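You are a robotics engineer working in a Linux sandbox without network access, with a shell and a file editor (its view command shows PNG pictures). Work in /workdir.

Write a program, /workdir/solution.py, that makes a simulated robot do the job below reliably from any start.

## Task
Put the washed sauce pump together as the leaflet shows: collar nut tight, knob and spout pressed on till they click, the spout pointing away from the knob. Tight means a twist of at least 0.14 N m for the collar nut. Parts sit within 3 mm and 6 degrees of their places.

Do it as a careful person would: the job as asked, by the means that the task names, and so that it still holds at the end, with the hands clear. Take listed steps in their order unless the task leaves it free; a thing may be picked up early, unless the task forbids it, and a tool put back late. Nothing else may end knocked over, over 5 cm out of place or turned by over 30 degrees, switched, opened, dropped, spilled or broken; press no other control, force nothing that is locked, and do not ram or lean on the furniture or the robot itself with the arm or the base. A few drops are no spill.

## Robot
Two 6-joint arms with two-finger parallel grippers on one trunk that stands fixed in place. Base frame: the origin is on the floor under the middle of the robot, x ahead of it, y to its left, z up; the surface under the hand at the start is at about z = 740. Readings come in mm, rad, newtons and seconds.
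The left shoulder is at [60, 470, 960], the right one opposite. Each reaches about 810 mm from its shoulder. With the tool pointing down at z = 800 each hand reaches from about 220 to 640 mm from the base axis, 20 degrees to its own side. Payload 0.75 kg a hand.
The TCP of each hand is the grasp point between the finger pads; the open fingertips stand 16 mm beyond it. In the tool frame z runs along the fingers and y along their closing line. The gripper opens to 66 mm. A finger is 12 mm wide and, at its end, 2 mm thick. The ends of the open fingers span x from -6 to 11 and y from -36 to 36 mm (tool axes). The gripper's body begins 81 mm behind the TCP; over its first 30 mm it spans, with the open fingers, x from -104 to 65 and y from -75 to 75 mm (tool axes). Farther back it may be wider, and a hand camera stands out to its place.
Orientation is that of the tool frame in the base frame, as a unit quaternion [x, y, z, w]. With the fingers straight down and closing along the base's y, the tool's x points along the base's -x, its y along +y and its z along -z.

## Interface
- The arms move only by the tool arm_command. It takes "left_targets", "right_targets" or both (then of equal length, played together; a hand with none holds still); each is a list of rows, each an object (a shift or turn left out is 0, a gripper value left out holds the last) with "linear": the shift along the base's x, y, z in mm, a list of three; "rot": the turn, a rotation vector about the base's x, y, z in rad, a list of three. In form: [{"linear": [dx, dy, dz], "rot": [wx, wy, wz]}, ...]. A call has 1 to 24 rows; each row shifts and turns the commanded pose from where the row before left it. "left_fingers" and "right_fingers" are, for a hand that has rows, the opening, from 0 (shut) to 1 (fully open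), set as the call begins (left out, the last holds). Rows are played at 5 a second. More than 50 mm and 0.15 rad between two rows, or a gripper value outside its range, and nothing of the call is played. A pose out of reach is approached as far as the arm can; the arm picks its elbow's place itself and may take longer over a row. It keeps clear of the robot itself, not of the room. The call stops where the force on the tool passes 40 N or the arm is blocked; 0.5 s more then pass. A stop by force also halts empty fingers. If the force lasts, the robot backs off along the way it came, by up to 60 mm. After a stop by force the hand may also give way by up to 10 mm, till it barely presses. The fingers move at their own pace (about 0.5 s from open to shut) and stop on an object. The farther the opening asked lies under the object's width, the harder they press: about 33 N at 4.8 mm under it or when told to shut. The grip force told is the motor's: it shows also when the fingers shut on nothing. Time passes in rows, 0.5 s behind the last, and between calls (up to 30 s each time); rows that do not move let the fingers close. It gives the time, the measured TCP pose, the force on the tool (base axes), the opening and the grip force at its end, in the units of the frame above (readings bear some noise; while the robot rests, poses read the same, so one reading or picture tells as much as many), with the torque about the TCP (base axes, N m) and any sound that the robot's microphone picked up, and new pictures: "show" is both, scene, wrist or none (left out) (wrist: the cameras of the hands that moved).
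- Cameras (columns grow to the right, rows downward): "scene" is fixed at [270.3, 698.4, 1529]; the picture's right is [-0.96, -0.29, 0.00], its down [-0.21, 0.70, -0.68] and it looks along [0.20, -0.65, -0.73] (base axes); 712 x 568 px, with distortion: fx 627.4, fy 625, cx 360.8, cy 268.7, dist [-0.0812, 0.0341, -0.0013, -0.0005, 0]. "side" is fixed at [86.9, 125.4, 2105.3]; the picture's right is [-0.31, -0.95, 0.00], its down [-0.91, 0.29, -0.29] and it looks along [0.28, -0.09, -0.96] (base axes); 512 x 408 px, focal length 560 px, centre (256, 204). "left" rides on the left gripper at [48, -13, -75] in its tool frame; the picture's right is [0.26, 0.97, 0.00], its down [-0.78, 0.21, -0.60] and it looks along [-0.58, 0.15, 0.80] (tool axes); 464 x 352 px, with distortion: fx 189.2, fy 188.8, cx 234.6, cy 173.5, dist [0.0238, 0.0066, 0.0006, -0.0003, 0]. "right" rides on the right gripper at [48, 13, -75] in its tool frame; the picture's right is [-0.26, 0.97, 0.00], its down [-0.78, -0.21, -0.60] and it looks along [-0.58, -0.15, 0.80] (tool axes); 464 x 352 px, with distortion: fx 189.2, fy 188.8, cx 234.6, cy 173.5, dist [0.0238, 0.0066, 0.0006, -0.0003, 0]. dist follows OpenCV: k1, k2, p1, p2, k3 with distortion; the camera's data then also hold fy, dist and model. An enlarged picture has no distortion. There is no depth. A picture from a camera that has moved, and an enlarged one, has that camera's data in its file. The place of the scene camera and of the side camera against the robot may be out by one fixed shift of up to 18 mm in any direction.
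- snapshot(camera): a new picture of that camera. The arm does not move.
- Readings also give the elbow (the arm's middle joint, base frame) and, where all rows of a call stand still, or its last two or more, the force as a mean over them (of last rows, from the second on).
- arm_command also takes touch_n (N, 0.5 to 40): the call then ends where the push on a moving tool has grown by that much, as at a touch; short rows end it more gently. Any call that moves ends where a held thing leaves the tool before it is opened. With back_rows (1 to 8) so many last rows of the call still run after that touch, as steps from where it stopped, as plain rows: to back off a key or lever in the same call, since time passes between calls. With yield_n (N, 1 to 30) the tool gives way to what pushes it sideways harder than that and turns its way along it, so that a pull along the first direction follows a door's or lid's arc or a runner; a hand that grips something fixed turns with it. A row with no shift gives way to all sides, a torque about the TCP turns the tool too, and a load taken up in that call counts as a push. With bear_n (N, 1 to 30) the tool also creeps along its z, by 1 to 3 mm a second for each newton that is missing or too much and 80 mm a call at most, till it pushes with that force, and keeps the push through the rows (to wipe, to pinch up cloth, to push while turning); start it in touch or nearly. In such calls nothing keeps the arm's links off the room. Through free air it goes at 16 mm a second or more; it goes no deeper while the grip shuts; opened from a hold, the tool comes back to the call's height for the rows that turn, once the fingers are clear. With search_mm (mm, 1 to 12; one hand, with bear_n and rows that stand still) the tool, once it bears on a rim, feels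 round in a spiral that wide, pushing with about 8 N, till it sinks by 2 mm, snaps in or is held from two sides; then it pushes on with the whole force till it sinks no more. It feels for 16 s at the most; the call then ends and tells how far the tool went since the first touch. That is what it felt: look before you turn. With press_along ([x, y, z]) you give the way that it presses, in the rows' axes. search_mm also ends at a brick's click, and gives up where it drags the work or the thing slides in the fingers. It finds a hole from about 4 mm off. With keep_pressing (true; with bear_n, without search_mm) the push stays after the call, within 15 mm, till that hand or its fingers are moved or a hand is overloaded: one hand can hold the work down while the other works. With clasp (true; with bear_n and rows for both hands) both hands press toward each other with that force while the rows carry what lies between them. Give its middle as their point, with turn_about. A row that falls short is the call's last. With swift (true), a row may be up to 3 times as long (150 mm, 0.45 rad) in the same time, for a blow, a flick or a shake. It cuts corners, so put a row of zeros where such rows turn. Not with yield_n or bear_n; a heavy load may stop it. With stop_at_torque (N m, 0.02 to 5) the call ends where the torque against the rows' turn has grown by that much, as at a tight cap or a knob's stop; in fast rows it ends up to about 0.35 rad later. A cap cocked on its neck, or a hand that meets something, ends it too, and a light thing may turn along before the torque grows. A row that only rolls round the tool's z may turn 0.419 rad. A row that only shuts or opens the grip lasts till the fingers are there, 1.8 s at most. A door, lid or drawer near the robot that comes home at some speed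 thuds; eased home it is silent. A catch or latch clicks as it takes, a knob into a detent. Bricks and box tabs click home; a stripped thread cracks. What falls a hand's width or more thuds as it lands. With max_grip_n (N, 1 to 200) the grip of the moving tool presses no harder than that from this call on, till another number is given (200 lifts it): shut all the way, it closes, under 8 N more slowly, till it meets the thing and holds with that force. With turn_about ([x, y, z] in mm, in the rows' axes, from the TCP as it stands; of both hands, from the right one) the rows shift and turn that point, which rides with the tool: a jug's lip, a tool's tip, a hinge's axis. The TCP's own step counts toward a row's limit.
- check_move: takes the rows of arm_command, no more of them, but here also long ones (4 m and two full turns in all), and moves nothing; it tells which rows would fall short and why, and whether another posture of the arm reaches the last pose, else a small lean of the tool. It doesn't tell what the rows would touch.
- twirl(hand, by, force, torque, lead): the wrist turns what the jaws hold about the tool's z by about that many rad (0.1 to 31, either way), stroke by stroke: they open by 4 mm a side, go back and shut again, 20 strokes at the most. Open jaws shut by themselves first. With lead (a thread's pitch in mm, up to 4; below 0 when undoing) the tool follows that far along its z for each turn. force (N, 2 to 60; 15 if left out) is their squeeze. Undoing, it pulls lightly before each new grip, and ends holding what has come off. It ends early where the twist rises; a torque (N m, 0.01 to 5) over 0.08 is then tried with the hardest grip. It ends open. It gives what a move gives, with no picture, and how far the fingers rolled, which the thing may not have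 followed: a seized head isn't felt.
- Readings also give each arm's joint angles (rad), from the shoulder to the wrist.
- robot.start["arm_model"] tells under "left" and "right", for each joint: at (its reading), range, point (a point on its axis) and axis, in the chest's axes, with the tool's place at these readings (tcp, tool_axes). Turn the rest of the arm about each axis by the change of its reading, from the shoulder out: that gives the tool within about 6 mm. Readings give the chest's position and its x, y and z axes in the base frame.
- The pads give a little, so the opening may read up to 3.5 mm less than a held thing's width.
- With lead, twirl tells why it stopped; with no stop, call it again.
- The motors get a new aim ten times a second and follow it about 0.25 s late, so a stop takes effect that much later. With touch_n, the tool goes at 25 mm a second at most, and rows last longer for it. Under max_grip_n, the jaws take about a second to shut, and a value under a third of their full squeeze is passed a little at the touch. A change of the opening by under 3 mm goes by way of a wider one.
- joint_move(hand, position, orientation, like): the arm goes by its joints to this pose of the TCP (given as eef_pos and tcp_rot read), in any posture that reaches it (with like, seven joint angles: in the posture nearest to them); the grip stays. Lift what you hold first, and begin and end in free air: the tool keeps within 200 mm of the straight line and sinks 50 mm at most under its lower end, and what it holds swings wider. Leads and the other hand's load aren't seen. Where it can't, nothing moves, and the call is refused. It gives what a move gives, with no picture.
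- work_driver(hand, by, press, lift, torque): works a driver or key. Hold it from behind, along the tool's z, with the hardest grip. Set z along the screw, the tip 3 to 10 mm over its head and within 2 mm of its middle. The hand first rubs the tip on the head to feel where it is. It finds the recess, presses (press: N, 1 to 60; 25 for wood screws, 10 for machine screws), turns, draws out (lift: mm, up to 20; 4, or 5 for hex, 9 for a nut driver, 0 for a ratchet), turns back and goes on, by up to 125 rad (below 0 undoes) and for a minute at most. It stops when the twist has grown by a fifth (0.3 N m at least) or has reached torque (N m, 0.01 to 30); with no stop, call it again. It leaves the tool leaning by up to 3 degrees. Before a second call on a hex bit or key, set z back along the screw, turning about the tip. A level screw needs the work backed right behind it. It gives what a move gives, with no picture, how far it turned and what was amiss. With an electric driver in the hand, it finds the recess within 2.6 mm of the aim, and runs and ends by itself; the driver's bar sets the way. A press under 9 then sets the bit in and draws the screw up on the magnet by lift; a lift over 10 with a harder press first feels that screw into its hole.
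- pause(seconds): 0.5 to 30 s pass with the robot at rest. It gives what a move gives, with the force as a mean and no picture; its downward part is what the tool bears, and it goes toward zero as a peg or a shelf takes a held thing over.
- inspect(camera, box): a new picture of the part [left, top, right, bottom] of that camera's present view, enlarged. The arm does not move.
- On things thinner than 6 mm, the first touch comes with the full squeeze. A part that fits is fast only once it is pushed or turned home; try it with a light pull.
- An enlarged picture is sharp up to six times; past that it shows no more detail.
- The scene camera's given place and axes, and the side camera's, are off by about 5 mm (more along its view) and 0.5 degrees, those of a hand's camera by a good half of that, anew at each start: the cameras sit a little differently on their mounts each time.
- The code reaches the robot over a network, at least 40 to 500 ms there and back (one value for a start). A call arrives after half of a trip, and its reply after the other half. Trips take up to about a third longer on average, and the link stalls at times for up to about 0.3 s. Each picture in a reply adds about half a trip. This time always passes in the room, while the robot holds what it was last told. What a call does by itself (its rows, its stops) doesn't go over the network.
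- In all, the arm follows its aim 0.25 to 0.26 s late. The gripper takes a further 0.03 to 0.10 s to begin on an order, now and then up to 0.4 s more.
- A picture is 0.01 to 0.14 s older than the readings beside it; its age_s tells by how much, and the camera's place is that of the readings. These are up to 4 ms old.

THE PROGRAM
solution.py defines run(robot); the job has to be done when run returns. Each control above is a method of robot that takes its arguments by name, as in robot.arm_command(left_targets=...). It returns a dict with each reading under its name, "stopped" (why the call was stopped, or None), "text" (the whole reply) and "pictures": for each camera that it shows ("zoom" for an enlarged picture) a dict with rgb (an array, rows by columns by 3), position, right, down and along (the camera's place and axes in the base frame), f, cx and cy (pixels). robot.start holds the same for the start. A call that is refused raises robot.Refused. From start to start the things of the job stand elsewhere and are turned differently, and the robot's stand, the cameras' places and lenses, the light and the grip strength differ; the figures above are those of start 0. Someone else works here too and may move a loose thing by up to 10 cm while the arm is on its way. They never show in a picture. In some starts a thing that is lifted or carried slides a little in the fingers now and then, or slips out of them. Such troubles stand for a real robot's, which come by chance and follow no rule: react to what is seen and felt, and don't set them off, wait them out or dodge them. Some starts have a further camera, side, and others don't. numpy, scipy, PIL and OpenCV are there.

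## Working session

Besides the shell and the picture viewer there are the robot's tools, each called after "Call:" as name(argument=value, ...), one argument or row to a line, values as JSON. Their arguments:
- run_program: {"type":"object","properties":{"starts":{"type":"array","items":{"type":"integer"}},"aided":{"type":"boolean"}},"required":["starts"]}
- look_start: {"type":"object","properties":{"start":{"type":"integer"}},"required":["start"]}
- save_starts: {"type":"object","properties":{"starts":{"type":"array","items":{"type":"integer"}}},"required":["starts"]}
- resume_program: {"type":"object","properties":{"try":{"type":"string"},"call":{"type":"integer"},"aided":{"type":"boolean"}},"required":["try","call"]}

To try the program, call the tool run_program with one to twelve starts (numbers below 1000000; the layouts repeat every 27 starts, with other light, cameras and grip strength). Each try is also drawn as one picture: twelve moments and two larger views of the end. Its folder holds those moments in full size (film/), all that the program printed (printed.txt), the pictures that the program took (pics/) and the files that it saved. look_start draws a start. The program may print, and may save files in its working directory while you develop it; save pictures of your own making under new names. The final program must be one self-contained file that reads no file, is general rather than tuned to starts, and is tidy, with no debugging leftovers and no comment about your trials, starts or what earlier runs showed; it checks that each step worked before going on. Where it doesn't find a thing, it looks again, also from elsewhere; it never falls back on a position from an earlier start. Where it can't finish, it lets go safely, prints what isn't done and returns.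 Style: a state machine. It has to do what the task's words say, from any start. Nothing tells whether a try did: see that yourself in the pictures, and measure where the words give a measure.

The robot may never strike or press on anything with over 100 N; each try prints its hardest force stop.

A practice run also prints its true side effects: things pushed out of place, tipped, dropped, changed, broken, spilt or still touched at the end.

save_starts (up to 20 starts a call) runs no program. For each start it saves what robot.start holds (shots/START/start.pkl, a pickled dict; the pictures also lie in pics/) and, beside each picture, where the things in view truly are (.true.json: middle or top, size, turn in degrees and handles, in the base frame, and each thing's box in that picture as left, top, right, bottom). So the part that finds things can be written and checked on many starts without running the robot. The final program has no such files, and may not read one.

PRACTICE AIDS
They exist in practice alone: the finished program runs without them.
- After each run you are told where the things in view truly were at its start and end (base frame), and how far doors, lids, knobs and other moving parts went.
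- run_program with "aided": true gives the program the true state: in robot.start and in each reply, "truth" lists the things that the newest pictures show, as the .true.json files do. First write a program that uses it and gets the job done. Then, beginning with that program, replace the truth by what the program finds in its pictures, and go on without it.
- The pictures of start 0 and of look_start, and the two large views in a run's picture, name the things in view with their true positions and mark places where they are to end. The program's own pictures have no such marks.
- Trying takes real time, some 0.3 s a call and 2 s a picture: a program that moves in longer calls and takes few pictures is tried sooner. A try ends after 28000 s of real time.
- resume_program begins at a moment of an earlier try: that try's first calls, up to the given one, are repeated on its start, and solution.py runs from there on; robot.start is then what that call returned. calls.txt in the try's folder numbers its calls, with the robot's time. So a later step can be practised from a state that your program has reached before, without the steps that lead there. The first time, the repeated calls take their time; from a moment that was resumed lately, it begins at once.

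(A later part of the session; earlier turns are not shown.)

```bash
cd /workdir && cat src/e_arm.py src/f_parts.py
```

```text
# ---------------------------------------------------------------- one arm

UPPER, CROOK, FORE, HAND = np.hypot(59.55, 300), np.arctan2(59.55, 300), 300.0, 199.75
LOWEST = np.array([-3.054, -1.815, 0.035, -3.054, -1.833, -3.054])
HIGHEST = np.array([3.054, 1.222, 3.107, 3.054, 2.199, 3.054])
STIFFNESS = np.array([100, 220, 220, 55, 110, 25])


def weight_on(q):
    """Roughly the torque that the arm's weight puts on each joint (N m)."""
    (_, _, _, s3, s4, _), (_, _, _, c3, c4, _) = np.sin(q).T, np.cos(q).T
    s, c = np.sin(q.T[1] + q.T[2]), np.cos(q.T[1] + q.T[2])
    elbow = 4 * s + 0.8 * (s * c4 + c * c3 * s4)
    return np.array([0 * s, 6 * np.sin(q.T[1] + CROOK) + elbow, elbow, -0.8 * s * s3 * s4,
                     0.8 * (c * s4 + s * c3 * c4), 0 * s]).T


class Linkage:
    """Where joint readings truly put a hand: the arm's geometry, with errors that are learnt from its camera.

    The errors are a step of the whole arm, an offset and a sag of each joint, and a passing step of the hand.
    """
    PASSING = np.r_[[1.5] * 3, [0.5 * DEG] * 3] ** 2
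    GRAIN = np.r_[[0.4] * 3, [0.08 * DEG] * 3] ** 2

    def __init__(self, side, q):
        self.side, self.shoulder = side, np.array([60, -470 * side, 960.0])
        self.errors = np.zeros(24)
        self.doubt = np.diag(np.r_[np.r_[[30] * 3, np.array([0.5, 0.5, 0.7, 0.7, 0.7, 1, 4, 3, 4]) * DEG,
                                         0, 0.002, 0.002, 0.015, 0.015, 0] ** 2, self.PASSING])
        self.learn(q, self.true_pose(q), inv(inv(self.pose_doubt(q)) + spread(12, 90)))

    def frames(self, q):
        """The frames of the six joints and of the tool, by the book."""
        q, s = np.asarray(q).T, self.side
        links = (shift(self.shoulder) @ about(2, s * q[0]), about(1, q[1]),
                 shift((59.55, 0, 300)) @ about(1, q[2] - np.pi / 2), shift(FORE * X) @ about(0, s * q[3]),
                 about(1, q[4]), about(0, s * q[5]), shift(HAND * X) @ about(1, np.pi / 2))
        return list(itertools.accumulate(links, np.matmul))

    def jacobian(self, q):
        *joints, tool = self.frames(q)
        axes = np.array([T[:3, k] * (1 if k == 1 else self.side) for T, k in zip(joints, (2, 1, 1, 0, 1, 0))])
        return np.c_[np.cross(axes, tool[:3, 3] - np.array(joints)[:, :3, 3]), axes].T

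    def book_joints(self, T):
        """Joint angles for tool poses by the book, always with the wrist bent the same way."""
        wrist = T[..., :3, 3] - HAND * T[..., :3, 2] - self.shoulder
        way, span = np.arctan2(wrist[..., 1], wrist[..., 0]), np.clip(norm(wrist), 20, UPPER + FORE - 1e-3)
        slope = angle(wrist, Z)
        upper = slope - np.arccos((UPPER ** 2 + span ** 2 - FORE ** 2) / (2 * UPPER * span)) - CROOK
        fore = slope + np.arccos((FORE ** 2 + span ** 2 - UPPER ** 2) / (2 * FORE * span))
        M = about(1, np.pi / 2 - fore) @ about(2, -way) @ T
        return np.stack([self.side * way, upper, fore - upper,
                         self.side * np.arctan2(M[..., 1, 2], -M[..., 2, 2]),
                         np.arccos(np.clip(M[..., 0, 2], -1, 1)),
                         self.side * np.arctan2(M[..., 0, 1], -M[..., 0, 0])], -1)

    def offsets(self, q, errors):
        return errors[6:12] + errors[12:18] * weight_on(q)

    def ends(self, errors):
        return shift(errors[:3]) @ turn(errors[3:6], self.shoulder), nudge(np.eye(4), errors[18:])

    def true_pose(self, q, errors=None):
        errors = self.errors if errors is None else errors
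        base, hand = self.ends(errors)
        return base @ self.frames(q + self.offsets(q, errors))[-1] @ hand

    def joints(self, T):
        """The readings at which the hand truly has these poses."""
        base, hand = self.ends(self.errors)
        true = self.book_joints(inv(base) @ T @ inv(hand))
        return true - self.offsets(true - self.offsets(true, self.errors), self.errors)

    def slopes(self, q):
        T = self.true_pose(q)
        return np.array([step_to(T, self.true_pose(q, self.errors + 1e-5 * e)) for e in np.eye(24)]).T / 1e-5

    def pose_doubt(self, q):
        J = self.slopes(q)
        return J @ self.doubt @ J.T

    def learn(self, q, T, doubt):
        """Takes in that the hand was seen at T, which leaves it in so much doubt."""
        J = self.slopes(q)
        before = J @ self.doubt @ J.T
        gain = self.doubt @ J.T @ inv(before)
        for _ in range(4):
            self.errors = self.errors + gain @ step_to(self.true_pose(q), T)
        self.doubt = self.doubt - gain @ (before - doubt) @ gain.T
        self.doubt = (self.doubt + self.doubt.T) / 2

    def forget(self, moved):
        """Lets the passing error fade as the joints move."""
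        kept = np.r_[np.ones(18), np.full(6, np.exp(-moved / 0.6))]
        self.errors, self.doubt = self.errors * kept, self.doubt * np.outer(kept, kept)
        self.doubt[18:, 18:] += np.diag((1 - kept[18:] ** 2) * self.PASSING + (moved > 0) * self.GRAIN)


class Lag:
    """How far a motor must aim past its joint to move it: sag and friction, both learnt as the arm moves."""
    SAG = np.array([0, 2.7, 2.4, 13, 10.5, 0]) / 1000
    DRAG = np.array([[4.5, 4.5, 5.5, 1.2, 1.5, 3.3], [0, 1.05, 0, 0, 0, 0]]) / 1000
    SCATTER = np.array([1.0, 2.6, 5, 3, 4.3, 4]) / 1000

    def __init__(self):
        self.learnt = np.tile([0.0, 1.0], (6, 1))
        self.doubt = np.array([np.diag([s, 0.25]) ** 2 for s in self.SCATTER])

    def terms(self, q, way):
        return np.c_[np.ones(6), way * (self.DRAG[0] + self.DRAG[1] * abs(weight_on(q)))]

    def lead(self, q, way):
        return dot(self.terms(q, way), self.learnt) - self.SAG * weight_on(q)

    def unsettle(self, much):
        self.doubt[:, 0, 0] += much * self.SCATTER ** 2

    def learn(self, q, way, lead, joints):
        terms = self.terms(q, way)
        spread_ = dot(self.doubt, terms[:, None])
        gain = joints[:, None] * spread_ / (dot(spread_, terms) + self.SCATTER ** 2)[:, None]
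        self.learnt += gain * np.clip(lead - self.lead(q, way), -5 * self.SCATTER, 5 * self.SCATTER)[:, None]
        self.doubt -= gain[:, :, None] * spread_[:, None]


class Trouble(Exception):
    """Something didn't go as planned."""


class Arm:
    """Moves one arm by its joints, making up for their friction, and keeps track of its hand."""

    def __init__(self, robot, name):
        self.robot, self.name, self.side = robot, name, 1 if name == "right" else -1
        self.q = np.delete(robot.start[name + "_joint angles"], 2)
        self.links = Linkage(self.side, self.q)
        self.hand = Thing(PALM, margin=3)
        self.fingers = [Thing(shape, None, self.hand, 1.2) for shape in FINGERS]
        self.read(robot.start)
        self.eye = Thing(None, inv(self.links.frames(self.q)[-1]) @ told_pose(robot.start["pictures"][name]), self.hand)
        self.aim, self.way, self.lag = self.q, np.zeros(6), Lag()
        self.exerts = np.zeros(6)

    def read(self, reply):
        q = np.delete(reply[self.name + "_joint angles"], 2)
        missing = reply[self.name + "_eef_pos"] - self.links.frames(q)[-1][:3, 3]
        q += np.clip(np.linalg.pinv(self.links.jacobian(q)[:3]) @ missing, -5e-4, 5e-4)
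        self.links.forget(norm(q - self.q))
        self.q, self.hand.T = q, self.links.true_pose(q)
        self.force, self.torque = (np.array(reply[self.name + key]) for key in ("_wrist_force", "_ft_torque"))
        self.width, self.reply = reply[self.name + "_gripper_width"], reply
        for finger, side in zip(self.fingers, (1, -1)):
            finger.local = shift(side * self.width / 2 * Y)

    def jump(self, q):
        """Lets the robot find its own way to these joint angles, which also tells where it aims."""
        T = self.links.frames(q)[-1]
        self.read(self.robot.joint_move(hand=self.name, position=T[:3, 3].tolist(), like=np.insert(q, 2, 0).tolist(),
                                        orientation=Rotation.from_matrix(T[:3, :3]).as_quat().tolist()))
        self.aim, self.way = q, np.zeros(6)

    def send(self, aims, opening=None, **options):
        """Has the motors aim at these joint angles in turn."""
        poses, rows = self.links.frames(np.vstack([self.aim, *aims]))[-1], []
        for step in map(step_to, poses, poses[1:]):
            n = int(max(norm(step[:3]) / 49, norm(step[3:]) / 0.147)) + 1
            rows += [{"linear": (step[:3] / n).tolist(), "rot": (step[3:] / n).tolist()}] * n
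        if opening is not None:
            options[self.name + "_fingers"] = float(np.clip(opening / 66, 0, 1))
        for first in range(0, len(rows), 24):
            self.read(self.robot.arm_command(**{self.name + "_targets": rows[first:first + 24]}, **options))
            if self.reply["stopped"]:
                self.aim = self.q
                raise Trouble(f"the {self.name} arm was stopped: {self.reply['stopped']}")
        self.aim = aims[-1]

    def give(self, q):
        """How far the joints give under the force and torque that the hand is to exert."""
        return self.exerts * np.repeat((0.001, 1), 3) @ self.links.jacobian(q) / STIFFNESS

    def follow(self, path, free=True, **options):
        """Takes the joints along a path. In free air, where they come to rest tells how they lag."""
        aims, last, driven, start = [], self.q, np.zeros(6, bool), self.q
        for q in path:
            moves = abs(q - last) > 0.5 * Lag.SCATTER
            self.way, last = np.where(moves, np.sign(q - last), self.way), np.where(moves, q, last)
            driven |= moves
            aims.append(q + self.lag.lead(q, self.way) + self.give(q))
        self.lag.unsettle(0.05 + min(2 * norm(path[-1] - start), 1))
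        self.send(aims, **options)
        if free:
            self.lag.learn(self.q, self.way, self.aim - self.q - self.give(self.q), driven)

    def line(self, goals, pace):
        """The joint path that takes the hand straight to each of these poses, at so many mm a row."""
        poses = [self.hand.T]
        for goal in goals:
            step = step_to(poses[-1], goal)
            n = int(max(norm(step[:3]), 250 * norm(step[3:])) / pace) + 1
            poses += [nudge(poses[-1], share * step) for share in np.arange(1, n + 1) / n]
        return np.unwrap(self.links.joints(np.array(poses)), axis=0)[1:]

    def glide(self, *goals, pace=10, **options):
        self.follow(self.line(goals, pace), **options)

    def settle(self, goal, across, up, pace=10):
        """Goes to a pose in free air, a few times over if the hand comes to rest too far from it."""
        for _ in range(4):
            self.glide(goal, pace=pace)
            miss = step_to(self.hand.T, goal)
            if norm(miss[:2]) < across and abs(miss[2]) < up:
                break

    def grip(self, opening, force=200):
        self.send([self.aim] * 2, opening, max_grip_n=force)
# ---------------------------------------------------------------- the parts and how they can be held

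ALL_ROUND = round_z(24)
EITHER_END = np.vstack([ALL_ROUND, ALL_ROUND @ about(0, np.pi)])
PITCHES = about(1, np.arange(48) * 7.5 * DEG)
EVERY_WAY = (ALL_ROUND[:, None] @ PITCHES).reshape(-1, 4, 4)
SPARE, NEAR, FAR = 16, 22, 60


def barrier(value, easy, limit):
    """A cost that is nothing while the value is easy, 4 at its limit and steep beyond."""
    x = np.square(np.maximum((easy - value) / (easy - limit), 0))
    return x + 3 * x * x * x


def hand_balls(opening):
    """Middles and radii of balls that fill the hand, the more amply the farther they are from the fingertips."""
    balls = np.vstack([(FINGER_BALLS + (0, opening / 2, 0, 0)) * (1, side, 1, 1) for side in (1, -1)] + [PALM_BALLS])
    return balls[:, :3], balls[:, 3] + 0.05 * (16 - balls[:, 2])


def backed(H, mm):
    """Hand poses drawn back along the fingers, and after a while upward too."""
    beyond = max(mm - NEAR, 0)
    return shift(0.6 * beyond * Z) @ H @ shift((0.5 * beyond - mm) * Z)


def hold(at, width, depth, ways=PITCHES, cost=0.0):
    """Grasps, turned in all these ways, that have a point of a part so deep past the TCP."""
    return [(grasp, width, cost) for grasp in shift(at) @ ways @ shift((-3, 0, -depth))]


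class Part(Thing):
    """A loose thing.

    rests: the ways in which it lies on something flat (rotation vectors, degrees); the first few are steady.
    twins: the turns round its middle that leave it as it was. alike: one that leaves it looking much the same.
    """

    def __init__(self, name, shape, rests, holds=(), twins=None, alike=None, steady=1, squeeze=200, weight=0):
        super().__init__(shape)
        self.name, self.squeeze, self.weight, self.steady = name, squeeze, weight, steady
        self.twins = round_z(1) if twins is None else shift(shape.middle) @ twins @ shift(-shape.middle)
        self.alike = [pose()] + ([] if alike is None else [turn(np.pi * alike, shape.middle)])
        self.stands = [shift(np.r_[-apply(R, shape.middle)[:2], -apply(R, shape.touch)[:, 2].min()]) @ R
                       for R in map(turn, np.array(rests) * DEG)]
        self.rests = np.vstack([self.yawed(T, 36 if shape.radius > 30 else 12) for T in self.stands])
        if holds:
            grasps, widths, costs = map(np.array, zip(*holds))
            for width in set(widths):
                middles, radii = hand_balls(width + SPARE)
                for mm in 0, 15:
                    some = (widths == width) & (costs < 8)
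                    gaps = shape.distance(apply(backed(grasps[some], mm), middles)) - radii
                    costs[some] += barrier(gaps.min(1), 5, 1)
            self.grasps, self.widths, self.costs = grasps[costs < 8], widths[costs < 8], costs[costs < 8]

    def yawed(self, stand, n):
        return round_z(1 if len(self.twins) > 1 and abs(stand[2, 2]) > 0.99 else n) @ stand


def make_parts():
    up, lying, over = 0 * X, 90 * X, 180 * X
    across, coarse = about(2, np.array([1, -1]) * np.pi / 2)[:, None] @ PITCHES, EVERY_WAY[::2]
    tabs = [grasp for x in (-74.2, 74.2) for ways in across for grasp in hold((x, 0, 23), 3, 8, ways)]
    tubes = [grasp for x, width in ((BARREL_X, 32), (OUTLET_X, 23)) for z, ways in ((102, EVERY_WAY), (65, coarse), (35, coarse))
             for grasp in hold((x, 0, z), width, 8, ways)]
    pipes = hold(26 * Z, 24, 9, EVERY_WAY) + hold(8 * Z, 16, 10, coarse, 1) + hold(44 * Z, 12, 11, coarse, 2)
    pipes += hold((30, 0, 60), 12, 11.5, about(1, np.pi / 2) @ coarse, 1)
    rod = hold(72 * Z, 10, 6) + hold(68 * Z, 10, 12, cost=0.5) + hold(30 * Z, 10, 11) + hold(7 * Z, 25, 9)
    return [Part("jar", JAR, [up]),
            Part("lid", LID, [up], tabs, alike=Z, weight=1.5),
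            Part("pump body", BODY, [up, 91 * X, -91 * X], tubes, alike=Z, steady=3, weight=2.5),
            Part("collar nut", NUT, [up, lying, over], hold(16 * Z, 45, 6) + hold(21 * Z, 45, 10, cost=1), ALL_ROUND, X),
            Part("knob", KNOB, [up, lying, over], hold(11.5 * Z, 36, 9) + hold(11.5 * Z, 36, 13, cost=1), ALL_ROUND, X),
            Part("spout", SPOUT, [103 * X, -103 * X, 31 * Y], pipes, steady=2),
            Part("plunger", PLUNGER, [up, 96 * X], rod, ALL_ROUND, steady=2),
            Part("spring", SPRING, [up, lying], hold(33 * Z, 24, 8), EITHER_END, squeeze=10),
            *[Part("ring", RING, [up, lying], hold(8 * Z, 22, 12) + hold(11 * Z, 22, 12, cost=1.5), EITHER_END, squeeze=14)
              for _ in range(2)],
            *[Part("ball", BALL, [up], hold(0 * Z, 14, 10, round_z(1)) + hold(0 * Z, 14, 13, round_z(1), 1.5), EVERY_WAY,
                   squeeze=14) for _ in range(2)]]
```

```bash
cd /workdir && cat src/g_scene.py src/h_plan.py
```

```text
# ---------------------------------------------------------------- finding things

FLAT = (50, 50, 0.3), (0.3, 0.3, 30)


def board_in(view):
    """The board's pose as one fixed view has it, or None."""
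    r, g, b = cv2.blur(view.rgb, (5, 5)).transpose(2, 0, 1).astype(np.float32) + 3
    green = np.float32((g > 1.2 * r) & (g > 1.13 * b))
    board, best = Thing(BOARD), 0.35
    cells = grid(np.arange(-400, 400, 4), np.arange(-700, 700, 4), [0]).reshape(200, 350, 3)
    for T in shift((500, 0, BOARD_TOP)) @ about(2, np.arange(-30, 31, 2) * DEG):
        seen = cv2.remap(green, view.project(apply(T, cells))[0].astype(np.float32), None, cv2.INTER_LINEAR)
        share = cv2.blur(cv2.blur(seen, (155, 71), borderType=cv2.BORDER_CONSTANT), (5, 5))
        if share.max() > best:
            best, board.T = share.max(), T @ shift(cells.reshape(-1, 3)[share.argmax()])
    if board.T is None:
        return None
    poses = hunt([view], [board], board, scatter(1500, (12, 12, 18), (0, 0, 2)), 3)
    return board.T if best_fit([view], [board], board, poses, spread(15, (0.7, 0.7, 3))) > 0.3 else None


class Scene:
    """What stands on the table, and how to find it. Its frame is the board's mean place in the fixed views."""

    def __init__(self, views):
        told = {view.eye: T for view in views if (T := board_in(view)) is not None}
        middle = np.mean(list(told.values()), 0)
        self.board = Thing(BOARD, shift(np.r_[middle[:2, 3], BOARD_TOP]) @ about(2, heading(middle[:, 0])))
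        for eye, T in told.items():
            eye.T = self.board.T @ inv(T) @ eye.T
        self.leaflet, self.parts = Part("leaflet", LEAFLET, [0 * X]), make_parts()
        self.jar, self.lid, self.body, self.nut, self.knob, self.spout, self.plunger, self.spring = self.parts[:8]
        self.rings, self.balls = self.parts[8:10], self.parts[10:]
        self.spots = apply(self.board.T, grid(np.arange(-210, 270, 3), np.arange(-440, 441, 3), [0]))
        self.spots[:, 2] = self.floor(self.spots)

    @property
    def things(self):
        return [thing for thing in (self.board, self.leaflet, *self.parts) if thing.local is not None]

    def floor(self, points):
        """The height of the table or the board under each point."""
        return np.where((abs(apply(inv(self.board.T), points)[..., :2]) < BOARD.high[:2]).all(-1), BOARD_TOP, TABLE)

    def gaps(self, points, but=None):
        """How far points are from the table, the robot's trunk and the things."""
        gap = np.minimum(points[..., 2] - TABLE, np.maximum(*(points - TRUNK.high).T[::2]).T)
        for thing in self.things:
            if thing is not but:
                near = norm(points - thing.middle) < thing.shape.radius + 70
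                near &= points[..., 2] < apply(thing.T, thing.shape.touch)[:, 2].max() + 70
                gap[near] = np.minimum(gap[near], thing.distance(points[near]))
        return gap

    def unknown(self, points):
        """How deep (0 to 1) points are in the low space beside the board, where other things may lie."""
        return ramp(abs(apply(inv(self.board.T), points)[..., 1]), 340, 420) * ramp(points[..., 2], 880, 800)

    def drop(self, part, way, most):
        """Slides a part along a way till it rests on something, if that is within so many mm."""
        points = apply(part.T, part.shape.touch)
        under = [t for t in self.things if t is not part and t.middle[2] < part.middle[2] + 12
                 and t.distance(part.middle) < part.shape.radius + most and t in (self.board, self.lid)]
        above, below = -most, most
        while below - above > 0.4:
            t = (above + below) / 2
            moved = points + t * way
            free = min([moved[:, 2].min() - TABLE] + [thing.distance(moved).min() for thing in under]) > -0.3
            above, below = (t, below) if free else (above, t)
        if -most < above and below < most:
            part.T = shift(above * way) @ part.T
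        return -most < above and below < most

    def fit_loose(self, views, part, T, mm=4):
        """Fits a part that lies near this pose, level or leaning on something, and gives the evidence for it."""
        part.T, results = T, []
        views = [view for view in views if view.frames(part.middle)]
        if not views:
            return 0
        scale = max(view.f[0] / view.project(part.middle)[1] for view in views)
        main = max(views, key=lambda view: view.sees(apply(T, part.shape.touch[::10])).sum())
        sight = unit(part.middle - main.eye.T[:3, 3])
        for lean in 7, 0.5:
            if lean < 1:
                up = min((part.T[:3, :3] @ stand[2, :3] for stand in part.stands), key=lambda up: angle(up, Z))
                part.T = turn(swing(up, Z), part.middle) @ part.T
            self.drop(part, sight, 22)
            steps = steps_at(part.T, shift(part.middle), scatter(400, (mm, mm, 0), (lean, lean, 6)))
            part.T, mm = hunt(views, [part], part, steps, max(3, round(scale)), 1)[0], 2
            for depth, reaches in (3, (6, 4)), (0.7, (3, 3)):
                known = spread_at(part.T, shift(part.middle), (3, 3, depth), (lean, lean, 8))
                fit(views, [part], {part: known}, [round(r * max(1, scale / 2)) for r in reaches], 200)
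                free, rests = part.T, self.drop(part, sight, 8)
            aloft = abs(free - part.T)[2, 3] if rests else 8
            part.T = free
            results.append((evidence(views, part)[0] - 0.005 * lean - 0.03 * max(aloft - 2, 0), part.T))
        score, part.T = max(results, key=lambda r: r[0])
        others = [t for t in self.things[1:] if t is not part]
        return score - 0.5 * any(t.distance(apply(part.T, part.shape.touch)).min() < -3 for t in others)

    def guesses(self, view, part, spots):
        """Likely poses of a part on these spots, level or leaning off an edge of the board."""
        coarse, which = np.unique((spots[:, :2] // 12) @ (1, 1000), return_index=True, return_inverse=True)[1:]
        spots = spots[view.sees(spots[coarse] + 25 * Z)[which] & view.frames(spots)]
        ways = [(part.rests, spots)]
        for out in (X, -X, Y, -Y) * (part.shape is not BALL):
            at = apply(inv(self.board.T), spots)
            beyond = at @ out - abs(out) @ BOARD.high
            band = spots[(abs(beyond - 8) < 0.6 * part.shape.radius) & (abs(at) < BOARD.high + 30).all(1)]
            lean = turn(self.board.T[:3, :3] @ np.cross(Z, out) * min(17, 800 / part.shape.radius) * DEG)
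            ways.append((lean @ part.rests, np.c_[band[:, :2], np.full(len(band), TABLE + 8)]))
        return distinct([f for rests, at in ways if len(at) for f in likely_poses(view, part.shape, rests, at)], 5)

    def find(self, views, part, near=None, within=np.inf):
        """Looks for a part on the table. Gives whether it was found; if not, it has no pose."""
        part.parent, part.local, results = None, None, [(0.42, None)]
        spots = self.spots if near is None else self.spots[norm((self.spots - near)[:, :2]) < within]
        for view in views:
            view.screens = [t for t in view.screens if not isinstance(t, Part) and t is not self.board] + self.things
        for rank, poses in enumerate(itertools.zip_longest(*[self.guesses(view, part, spots) for view in views])):
            results += [(self.fit_loose(views, part, T), part.T) for T in poses if T is not None]
            if max(score for score, _ in results) > 0.85 - 0.1 * rank:
                break
        part.score, part.local = max(results, key=lambda r: r[0])
        return part.local is not None

    def find_leaflet(self, views):
        self.leaflet.T = self.board.T @ shift((270, 0, TABLE - BOARD_TOP))
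        poses = hunt(views, [self.leaflet], self.leaflet, scatter(12000, (130, 200, 0), (0, 0, 30)), 10, 8)
        if best_fit(views, [self.leaflet], self.leaflet, poses, spread(*FLAT), (20, 12, 7, 4)) < 0.4:
            self.leaflet.local = None
# ---------------------------------------------------------------- choosing hands, grasps and ways

HOPELESS, REGRASP = 150, 3.5
Pick = collections.namedtuple("Pick", "cost arm twin grasp width")


def strain(q):
    """The cost of a posture: a straight elbow, a straight or folded wrist, a joint near its end."""
    room = np.minimum(q - LOWEST, HIGHEST - q) / (0.4, 0.1, 0.5, 0.4, 0.1, 0.4)
    cost = (barrier(q[..., 2], 1.0, 0.5) + barrier(q[..., 4], 0.5, 0.22) + barrier(q[..., 4], 1.55, 1.9)
            + barrier(room.min(-1), 1, 0.3))
    return cost + (cost / 5) ** 5


def pitch(H):
    """How far the fingers lean from straight down; above 0, the hand's camera is underneath."""
    return np.arctan2(-H[..., 2, 0], -H[..., 2, 2])


def tightness(gaps):
    return barrier(gaps.min(-1), 6, 0.5) + 0.02 * (ramp(gaps, 20, 0) ** 2).sum(-1)


def crowding(scene, part, H, width):
    """The cost of what the open hand comes near on its way to these poses, and of what blocks its camera."""
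    middles, radii = hand_balls(width + SPARE)
    points = np.concatenate([apply(backed(H, mm), middles) for mm in (0, NEAR, FAR)], 1)
    sight = apply(backed(H, NEAR), np.linspace((48, 0, -75), (6, 0, NEAR), 16))
    return (tightness(scene.gaps(points, part) - np.tile(radii, 3)) + 0.04 * scene.unknown(points).sum(1)
            + 2 * ramp(scene.gaps(sight, part).min(1), 8, 3))


def hold_costs(scene, part, T, rise, arms, grasps, widths, rough=False):
    """For each arm, grasp and twin, the cost of taking or leaving the part at T. Roughly, only the board is near."""
    H = T @ part.twins @ grasps[:, None]
    cost, low = np.full((len(arms), *H.shape[:2]), np.inf), np.full(H.shape[:2], np.inf)
    for width in set(widths):
        (middles, radii), some = hand_balls(width + SPARE), (H[..., 2, 2] < 0.2) & (widths == width)[:, None]
        heights = H[some][:, 2, :3] @ middles.T + H[some][:, 2, 3:] - radii
        low[some] = barrier(heights.min(1) - (BOARD_TOP if rough else TABLE - 6), 6, 0.5)
    fits = low < HOPELESS
    for arm, own in zip(arms, cost):
        q = np.array([arm.links.joints(P) for P in (H[fits], backed(H[fits], FAR), shift(rise * Z) @ H[fits])])
        own[fits] = strain(q).max(0) + barrier(np.ptp(q, axis=0).max(-1), 0.6, 1.3) + 1 + H[fits][:, 2, 2]
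    for width in set(widths) if not rough else ():
        some = (cost.min(0) < HOPELESS) & (widths == width)[:, None]
        low[some] = crowding(scene, part, H[some], width)
    lever = dot(np.cross(apply(T, part.shape.middle) - H[..., :3, 3], Z), H[..., :3, 1])
    return cost + low + (lever * part.weight / 60) ** 2


def best_stroke(scene, arms, nut, T):
    """The arm, its first grasp and the angle for the easiest long stroke that turns a nut at T clockwise."""
    cost, strokes = hold_costs(scene, nut, T, 10, arms, nut.grasps, nut.widths), []
    q = np.array([arm.links.joints((T @ nut.twins @ nut.grasps[:, None]).reshape(-1, 4, 4)) for arm in arms])
    q = q.reshape(*cost.shape, 6)
    cost = cost + barrier(abs(q - np.roll(q, 1, 2)).max(-1), 0.5, 0.9)
    for n in range(2, 10):
        total = np.max([np.roll(cost, k, 2) for k in range(n + 1)], 0) + 16 / n
        a, k, j = np.unravel_index(total.argmin(), total.shape)
        strokes.append((total.min(), arms[a], nut.twins[j] @ nut.grasps[k], n * 15 * DEG))
    return min(strokes, key=lambda stroke: stroke[0])[1:]


def vantage(scene, arm, eye, target):
    """An easy pose of the hand, near its present one, that puts its camera at eye with the target in view."""
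    H = shift(eye) @ EVERY_WAY @ shift(-arm.eye.local[:3, 3])
    H = H[abs(np.arctan2(*((target - eye) @ H[:, :3, :3]).T[::2]) + 22 * DEG) < 20 * DEG]
    q, (middles, radii) = arm.links.joints(H), hand_balls(arm.width)
    cost = strain(q) + barrier((scene.gaps(apply(H, middles)) - radii).min(1), 15, 5) + norm(q - arm.q)
    return H[cost.argmin()]


class Place:
    """Where a part can be let go, turned so on its base; in some places it has to be pressed home first.

    It gets there by stages, each of them a thing, a point on it, and the part's height above that point.
    """

    def __init__(self, base, stages, turned=pose(), pressed=False):
        self.base, self.stages, self.turned, self.pressed = base, stages, turned, pressed

    def point(self, stage):
        return apply(self.stages[stage][0].T, self.stages[stage][1])

    def pose(self, stage):
        return pose(self.base.T[:3, :3], self.point(stage) + self.stages[stage][2] * Z) @ self.turned


def free_places(scene, arms, part):
    """Places on the board with room round them, as near to both arms as may be."""
    spots = grid(np.arange(-90, 91, 15), np.arange(-255, 256, 15), [0])
    points = apply(scene.board.T, spots)
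    around = points[:, None] + np.vstack([r * ALL_ROUND[:, :3, 0] for r in np.linspace(0, part.shape.radius + 45, 9)])
    taken = (scene.gaps(around + 7 * Z, part) < 6) @ np.repeat(np.linspace(1, 0.1, 9), 24)
    far = np.max([norm(points - arm.links.shoulder) for arm in arms], 0)
    chosen = []
    for spot in spots[np.argsort(taken + far / 25)]:
        if len(chosen) < 6 and all(norm(spot - other) > 55 for other in chosen):
            chosen.append(spot)
    places = [Place(scene.board, [(scene.board, spot, 12), (scene.board, spot, 0)], turned)
              for spot in chosen for stand in part.stands[:part.steady] for turned in part.yawed(stand, 8)]
    return [p for p in places if scene.gaps(apply(p.pose(-1), part.shape.touch) + 7 * Z, part).min() > 6]


class Route:
    """The cheapest way for a part to its goal: in one go, or set down and taken anew on the way."""

    def __init__(self, scene, arms, part, goal, perches):
        self.scene, self.arms, self.part, self.goal = scene, arms, part, goal
        self.costs = {goal: self.costs_at(goal)}
        start = hold_costs(scene, part, part.T, 45, arms, part.grasps, part.widths).min(-1)
        self.solve()
        if (start + self.onward).min() > REGRASP + 2:
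            rough = free_places(scene, arms, part) + perches
            self.costs.update({place: self.costs_at(place, True) for place in rough})
            for _ in range(25):
                self.solve()
                doubtful = set(self.stops(start)) & set(rough)
                if not doubtful:
                    break
                for place in doubtful:
                    self.costs[place] = self.costs_at(place)
                    rough.remove(place)
            self.rest.update({place: self.rest[place] + 2 for place in rough})

    def costs_at(self, place, rough=False):
        return self.place_costs(place, self.arms, self.part.grasps, self.part.widths, rough).min(-1) + 0.7 * rough

    def place_costs(self, place, arms, grasps, widths, rough=False):
        T = place.pose(-1)
        cost = hold_costs(self.scene, self.part, T, (place.pose(0) - T)[2, 3] + 25, arms, grasps, widths, rough)
        if place.pressed:
            cost += (norm(apply(grasps, 10 * Z[None])[..., :2]) / 6) ** 2
        if place.base is not self.scene.board:
            H = place.pose(0) @ self.part.twins @ grasps[:, None]
            x, z = (dot(place.point(0) - H[..., :3, 3], H[..., :3, axis]) for axis in (0, 2))
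            liked = -25 if self.part.shape is BALL else 30
            cost += 2 * ramp((x - 48) / (z + 75), -0.15, 0.1) + np.minimum((pitch(H) / DEG - liked) ** 2 / 1600, 1.2)
        return cost

    def solve(self):
        """Works out what is left to pay from each place on, and from each grasp on."""
        self.onward = self.costs[self.goal] + self.part.costs
        for _ in range(3):
            self.rest = {place: REGRASP + (cost + self.onward).min() for place, cost in self.costs.items()} | {self.goal: 0}
            self.onward = np.min([cost + self.rest[place] for place, cost in self.costs.items()], 0) + self.part.costs

    def stops(self, cost):
        """The places on the cheapest way on from a pick with these costs."""
        places = []
        while self.goal not in places and len(places) < 4:
            best = (cost + self.onward).argmin()
            places.append(min(self.costs, key=lambda place: self.costs[place].flat[best] + self.rest[place]))
            cost = self.costs[places[-1]]
        return places

    def first(self, near=None):
        """The next pick. An arm that is near already goes first, turned as it is."""
        part = self.part
        cost = hold_costs(self.scene, part, part.T, 45, self.arms, part.grasps, part.widths) + self.onward[..., None]
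        if near:
            H = part.T @ part.twins @ part.grasps[:, None]
            turned = np.arccos(np.clip(((H * near.hand.T)[..., :3, :3].sum((-1, -2)) - 1) / 2, -1, 1))
            cost += (2 + 0.2 * cost.min()) * np.array([ramp(turned + (arm is not near), 0, 0.6) for arm in self.arms])
        a, k, j = np.unravel_index(cost.argmin(), cost.shape)
        return Pick(cost.min(), self.arms[a], part.twins[j], part.grasps[k], part.widths[k])

    def next_place(self, arm):
        """The cost, the place and the twin for the part as this arm now holds it."""
        grasp, width = inv(self.part.local)[None], np.array([arm.width - 4])
        costs = {place: rest + self.place_costs(place, [arm], grasp, width)[0, 0] for place, rest in self.rest.items()}
        place = min(costs, key=lambda place: costs[place].min())
        return costs[place].min(), place, self.part.twins[costs[place].argmin()]


def way_between(scene, arm, goal):
    """A joint path to a posture that keeps the hand, and what it holds, well above everything."""
    middles, radii = hand_balls(arm.width)
    if arm.held:
        middles = np.vstack([middles, apply(arm.held.local, thinned(arm.held.shape.touch, 60))])
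        radii = np.r_[radii, np.full(len(middles) - len(radii), 5)]
    up, ways = np.array([0, -1, 0.15, 0, 0, 0]), []
    for first, last in itertools.product((0, 0.12, 0.28, 0.5), repeat=2):
        corners = [arm.q, arm.q + first * up, goal + last * up, goal]
        path = [np.linspace(a, b, int(norm((b - a) * (14, 14, 10, 7, 7, 7)) + 0.99) + 1)[1:]
                for a, b in zip(corners, corners[1:])]
        path = np.clip(np.vstack([*path, goal]), LOWEST, HIGHEST)
        points = apply(arm.links.true_pose(np.vstack([path, (path[1:] + path[:-1]) / 2])), middles)
        risk = barrier((scene.gaps(points, arm.held) - radii).min(1), 40, 8) + scene.unknown(points).max(1)
        ways.append((first + last + risk.sum(), path))
    return min(ways, key=lambda way: way[0])[1]
```

```bash
cd /workdir && cat src/i_hand.py src/j_job.py
```

```text
# ---------------------------------------------------------------- what an arm does by sight


class Worker(Arm):
    """An arm that looks through the camera on its hand."""

    def __init__(self, robot, name, eye):
        super().__init__(robot, name)
        self.camera, self.scene, self.held, self.knows_fingers = Camera(robot, name, self.eye), None, None, False
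        self.home = min((np.array([a, -0.9, 2.25, 0, 1.5, 0]) for a in (0.5, 0, -0.6, -1.2)), key=lambda q: self.hides(q, eye))
        self.parked = False

    def hides(self, q, eye):
        """The share of the table that the arm hides from an eye."""
        shoulder, elbow, wrist, tool = (self.links.frames(q)[i][:3, 3] - eye for i in (1, 2, 3, 6))
        line = np.vstack([np.linspace(a, b, 7) for a, b in ((shoulder, elbow), (elbow, wrist), (wrist, tool))])
        ways = unit(grid(np.linspace(280, 710, 10), np.linspace(-420, 400, 16), [BOARD_TOP]) - eye)
        return (norm(np.cross(ways[:, None], line)) < [48] * 16 + [75, 85, 70, 45, 30]).any(1).mean()

    def park(self):
        if not self.parked:
            if self.scene:
                self.follow(way_between(self.scene, self, self.home))
            self.jump(self.home)
        self.parked = True

    def travel(self, H, opening=None):
        """Takes the hand to a pose and sees where it is; first to a place above, while that is in much doubt."""
        self.parked, q = False, self.links.joints(H)
        if np.trace(self.links.pose_doubt(q)[:3, :3]) > 12 ** 2:
            self.follow(way_between(self.scene, self, q + (0, -0.3, 0.2, 0, 0.1, 0)), opening=opening)
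            self.orient()
        self.follow(way_between(self.scene, self, self.links.joints(H)), opening=opening)
        return self.orient()

    @property
    def screens(self):
        return self.fingers + self.scene.things

    def look_at(self, *things, points=(), border=12):
        points = np.vstack([apply(t.T, t.shape.touch) for t in things] + list(points))
        return self.camera.close_up((points[:, None] + border * np.r_[np.eye(3), -np.eye(3)]).reshape(-1, 3), self.screens)

    def find_fingers(self, view):
        """Learns how the camera sits on the hand."""
        poses = hunt([view], self.fingers, self.eye, scatter(1500, 7, 0), 2)
        self.knows_fingers = best_fit([view], self.fingers, self.eye, poses, spread(3, 0.3), (5, 4, 3, 3)) > 0.5

    def orient(self):
        """Takes a wide picture and learns from it where the hand is."""
        view, board = self.camera.whole(self.screens), self.scene.board
        if not self.knows_fingers and not self.held:
            self.find_fingers(view)
        marks = [thing for thing in self.scene.things if thing is not self.held]
        doubt, expected = self.links.pose_doubt(self.q), self.hand.T
        mm, degrees = np.sqrt(np.diag(doubt)).reshape(2, 3) / [[1], [DEG]]
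        tries, cell = (8000, 6) if norm(degrees) > 3 else (1200, 3)
        steps = scatter(tries, np.minimum(2 * mm, 8), 2.7 * degrees)
        poses = [expected] + hunt([view], marks, self.hand, steps, cell, cell - 1)
        if best_fit([view], marks, self.hand, poses, inv(doubt), (2 * cell, cell + 1, 4, 3)) < 0.3:
            self.hand.T = expected
            return view
        loose = {thing: thing.local for thing in marks if thing is not board and not thing.parent}
        free = {self.hand: inv(doubt), **{thing: spread((2.5, 2.5, 1), (1, 1, 1.5)) for thing in loose}}
        left = fit([view], marks, free, (5, 4, 3, 3), 250)[:6, :6]
        self.links.learn(self.q, self.hand.T, left)
        for thing, thing.local in loose.items():
            pass
        return view

    def see_held(self, view, much=1.0):
        """Fits the held part, which may have slid and turned between the fingers."""
        return track([view], [self.held], self.held, self.hand.T @ shift(8 * Z),
                     np.array([2, 0.6, 2]) * much, np.array([1.5, 5, 1.5]) * much)

    def see_pump(self, view, much=1.0):
        """Fits the jar with all that is in it."""
        jar = self.scene.jar
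        pump = [thing for thing in self.scene.things if thing.rides(jar)]
        share = track([view], pump, jar, jar.T @ shift(JAR_RIM * Z), np.array([2.5, 2.5, 1]) * much,
                      np.array([0.4, 0.4, 1.5]) * much)
        free = {jar: spread_at(jar.T, jar.T @ shift(JAR_RIM * Z), 1, 0.4)}
        for part in sorted(pump[1:], key=lambda part: sum(part.rides(other) for other in pump)):
            free[part] = spread(*part.play)
        fit([view], pump, free, (5, 4, 3, 3), 300)
        return share

    def grab(self, part, pick):
        """Goes in from nearby, shuts the fingers on the part and lifts it."""
        grasp = pick.twin @ pick.grasp
        self.settle(backed(part.T @ grasp, 22), 2.5, 3.5)
        frame = shift(apply(part.T @ grasp, 8 * Z))
        if track([self.look_at(part)], [part], part, frame, 1.5, 1) < 0.3:
            raise Trouble(f"the {part.name} is no longer in front of the hand")
        self.settle(part.T @ grasp, 1.8, 1.8, pace=6)
        self.grip(0, part.squeeze)
        if not max(pick.width - 6, 0.5) < self.width < pick.width + 4:
            raise Trouble(f"the fingers shut to {self.width:.0f} mm on the {part.name}")
        T = inv(self.hand.T) @ part.T @ pick.twin
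        off = step_to(np.eye(4), T @ pick.grasp) * (1, 0, 1, 0, 1, 0 if part.shape is LID else 1)
        part.parent, part.local, self.held = self.hand, nudge(np.eye(4), off) @ inv(pick.grasp), part
        self.exerts = np.r_[part.weight * Z, 0, 0, 0]
        self.glide(shift(45 * Z) @ self.hand.T)
        return self.see_held(self.look_at(part))

    def line_up(self, place, stage, twin):
        """Brings the held part over its place by sight."""
        part, (thing, point, _) = self.held, place.stages[stage]
        for attempt in range(6):
            self.settle(place.pose(stage) @ twin @ inv(part.local), 0.8, 3)
            view = self.look_at(part, points=apply(thing.T, point + 20 * np.r_[np.eye(3), -np.eye(3)]))
            self.see_held(view, 0.4)
            self.see_pump(view, 0.4)
            miss = step_to(part.T @ inv(twin), place.pose(stage))
            if norm(miss[:2]) < 0.9 + 0.15 * attempt and norm(miss[3:]) < (2 + 0.4 * attempt) * DEG:
                return
        raise Trouble(f"the {part.name} can't be lined up")

    def lower(self, place, twin):
        """Takes the held part down to where it is let go."""
        goal = place.pose(-1) @ twin @ inv(self.held.local)
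        self.exerts = np.zeros(6)
        self.glide(goal, pace=4, free=False)
        return step_to(goal, self.hand.T)[2]

    def press(self, most):
        """Presses the held part down ever harder till it clicks, and eases off. Gives whether it clicked."""
        H, clicked = self.hand.T, False
        for force in np.arange(4, most + 1, 4):
            self.exerts[2] = -force
            self.glide(shift((self.hand.T - H)[2, 3] * Z) @ H, free=False)
            if clicked := "click" in self.reply["text"]:
                break
        for self.exerts[2] in -force / 2, 0:
            self.glide(shift((self.hand.T - H)[2, 3] * Z) @ H, free=False)
        return clicked

    def swing(self, axis, grasp, first, last, **options):
        """Takes the hand round the z axis of a pose, from one angle to another."""
        angles = np.linspace(first, last, int(abs(last - first) / 0.13) + 2)[1:]
        self.glide(*(axis @ about(2, angles) @ grasp), pace=45, **options)

    def twist(self):
        """The torque that the hand meets round the upright, as its last joint feels it."""
        return self.torque @ self.hand.T[:3, 2] / self.hand.T[2, 2]

    def let_go(self, base=None):
        part, self.held, self.exerts = self.held, None, np.zeros(6)
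        self.grip(self.width + SPARE)
        if part:
            part.attach(base)

    def back_off(self):
        self.glide(backed(self.hand.T, 22), backed(self.hand.T, 60), pace=15)
# ---------------------------------------------------------------- the job, as a state machine

Step = collections.namedtuple("Step", "part place seat")


def leaflet_steps(s):
    """The leaflet's steps: each part, where it is let go, and where it then sits on that place's base."""
    barrel, outlet, tip = np.array([BARREL_X, 0, MOUTH]), np.array([OUTLET_X, 0, MOUTH]), 94 * Z

    def step(part, base, at, heights, seat, first=()):
        return Step(part, Place(base, [*first, *[(base, at, height) for height in heights]], pressed=part in (s.knob, s.spout)), shift(at + seat * Z))

    return [step(s.body, s.jar, JAR_FLOOR * Z, (22, -1), 0, [(s.jar, JAR_RIM * Z, 8)]),
            step(s.lid, s.body, (JAR_RIM - JAR_FLOOR - LID_SKIRT) * Z, (31, -2), 0),
            step(s.balls[0], s.body, barrel, (13, 11), -88),
            step(s.balls[1], s.body, outlet, (13, 11), -34),
            step(s.spring, s.body, barrel, (6, -18), -86),
            step(s.plunger, s.body, barrel, (6, -33), -41),
            step(s.nut, s.body, barrel, (6, -14), -12, [(s.plunger, tip, 4), (s.plunger, tip, -17)]),
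            *[step(ring, s.plunger, tip, (6, -24), seat) for ring, seat in zip(s.rings, (-47, -35))],
            step(s.knob, s.plunger, tip, (6, -12), -12),
            step(s.spout, s.body, outlet, (6, -18), -18)]


class Job:
    """Each state does its work and gives the next state."""

    def __init__(self, robot):
        pictures = robot.start["pictures"]
        self.cameras = [Camera(robot, name, Thing(None, told_pose(pictures[name])))
                        for name in ("scene", "side") if name in pictures]
        self.arms = [Worker(robot, name, self.cameras[0].eye.T[:3, 3]) for name in ("left", "right")]
        self.scene = self.steps = self.route = self.pick = self.arm = None
        self.state = self.survey

    @property
    def part(self):
        return self.steps[0].part

    def advance(self):
        self.state = self.state()

    def use(self, arm):
        for other in self.arms:
            if other is not arm:
                other.park()
        self.arm = arm

    def survey(self):
        self.use(None)
        area = grid((250, 760), (-480, 480), (TABLE, TABLE + 60))
        views = [camera.mosaic(area, 0.8, []) for camera in self.cameras]
        self.scene = scene = Scene(views)
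        scene.find_leaflet(views)
        for part in scene.parts:
            scene.find(views, part)
        if scene.jar.T[1, 0] > 0:
            scene.jar.T = scene.jar.T @ about(2, np.pi)
        for arm in self.arms:
            arm.scene = scene
        self.steps = leaflet_steps(scene)
        return self.plan

    def plan(self):
        self.route = Route(self.scene, self.arms, self.part, self.steps[0].place, self.perches())
        self.pick = self.route.first()
        if self.pick.cost > HOPELESS:
            raise Trouble(f"neither hand can get at the {self.part.name}")
        return self.approach

    def perches(self):
        """Places on the outlet where a part can wait to be taken anew."""
        body, outlet = self.scene.body, np.array([OUTLET_X, 0, MOUTH])
        if self.part is self.scene.spout:
            return [Place(body, self.steps[0].place.stages, yaw) for yaw in about(2, np.r_[-120:0:30, 30:121:30] * DEG)]
        if self.part in (self.scene.knob, self.scene.nut):
            top, board = self.part.shape.high[2], self.scene.board
            return [Place(body, [(body, outlet, top + 7), (body, outlet, top)], about(0, np.pi))]
        return []

    def approach(self):
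        part, pick = self.part, self.pick
        self.use(pick.arm)
        self.arm.travel(backed(part.T @ pick.twin @ pick.grasp, 60), pick.width + SPARE)
        if self.scene.fit_loose([self.arm.look_at(part, border=18)], part, part.T, 6) < 0.4:
            raise Trouble(f"the {part.name} isn't where it was")
        self.pick = self.route.first(self.arm)
        change = step_to(self.arm.hand.T, backed(part.T @ self.pick.twin @ self.pick.grasp, 60))
        same = self.pick.arm is self.arm and self.pick.width == pick.width
        return self.take if same and norm(change[:3]) < 30 and norm(change[3:]) < 0.4 else self.approach

    def take(self):
        self.arm.grab(self.part, self.pick)
        return self.carry

    def carry(self):
        cost, self.place, self.twin = self.route.next_place(self.arm)
        view = self.arm.travel(shift(25 * Z) @ self.place.pose(0) @ self.twin @ inv(self.part.local))
        self.arm.see_held(view, 0.6)
        if self.place.base is not self.scene.board:
            self.arm.see_pump(view)
        return self.put

    def put(self):
        for stage in range(len(self.place.stages) - 1):
            if self.place.base is self.scene.board:
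                self.arm.settle(self.place.pose(stage) @ self.twin @ inv(self.part.local), 3, 3)
            else:
                self.arm.line_up(self.place, stage, self.twin)
        self.arm.lower(self.place, self.twin)
        snaps = self.part in (self.scene.knob, self.scene.spout) and self.place is self.steps[0].place
        return self.press if snaps else self.release

    def press(self):
        self.arm.press(32)
        return self.release

    def release(self):
        base = self.place.base
        self.arm.let_go(None if base is self.scene.board else base)
        self.part.T = self.place.pose(-1)
        self.arm.back_off()
        return self.check if self.place is self.steps[0].place else self.plan

    def check(self):
        part = self.part
        part.local = self.steps[0].seat
        if part.shape in (BALL, SPRING):
            mouth = apply(self.scene.body.T, self.place.stages[0][1])
            self.arm.travel(vantage(self.scene, self.arm, mouth + 125 * Z, mouth), 40)
        self.arm.see_pump(self.arm.look_at(part, border=30), 0.5)
        return self.screw if part is self.scene.nut else self.next_step

    def screw(self):
        scene, nut = self.scene, self.part
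        arm, grasp, stroke = best_stroke(scene, self.arms, nut, scene.body.T @ shift((BARREL_X, 0, NUT_HOME)))
        self.use(arm)
        arm.see_pump(arm.travel(backed(nut.T @ grasp, 60), 62))
        arm.glide(backed(nut.T @ grasp, 22))
        self.stroke, self.turned, self.twists = (grasp, stroke), 0, []
        return self.turn_nut

    def turn_nut(self):
        arm, nut, (grasp, stroke) = self.arm, self.part, self.stroke
        arm.see_pump(arm.look_at(nut, border=30), 0.6)
        axis = pose(self.scene.body.T[:3, :3], nut.T[:3, 3])
        arm.settle(axis @ grasp, 1.5, 3)
        arm.grip(0, 20)
        arm.exerts[2] = -3
        near = self.turned + stroke > 2.7 * 2 * np.pi
        angles, tight = -np.linspace(0, stroke, int(stroke / (8 * DEG if near else 70 * DEG)) + 2), False
        for first, last in zip(angles, angles[1:]):
            arm.swing(axis, grasp, first, last, free=False)
            self.twists.append(arm.twist())
            if tight := min(self.twists[-2:]) - np.median(self.twists) > 0.18:
                break
        self.turned -= last
        nut.local = shift(last / (2 * np.pi) * THREAD * Z) @ nut.local
        arm.exerts[2] = 0
        arm.glide(arm.hand.T, free=False)
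        arm.grip(62)
        if tight:
            arm.back_off()
            arm.see_pump(arm.orient(), 2)
            return self.next_step
        arm.swing(axis, grasp, last, 0)
        return self.turn_nut

    def next_step(self):
        self.steps.pop(0)
        return self.plan if self.steps else None


def run(robot):
    job = Job(robot)
    while job.state:
        job.advance()
```

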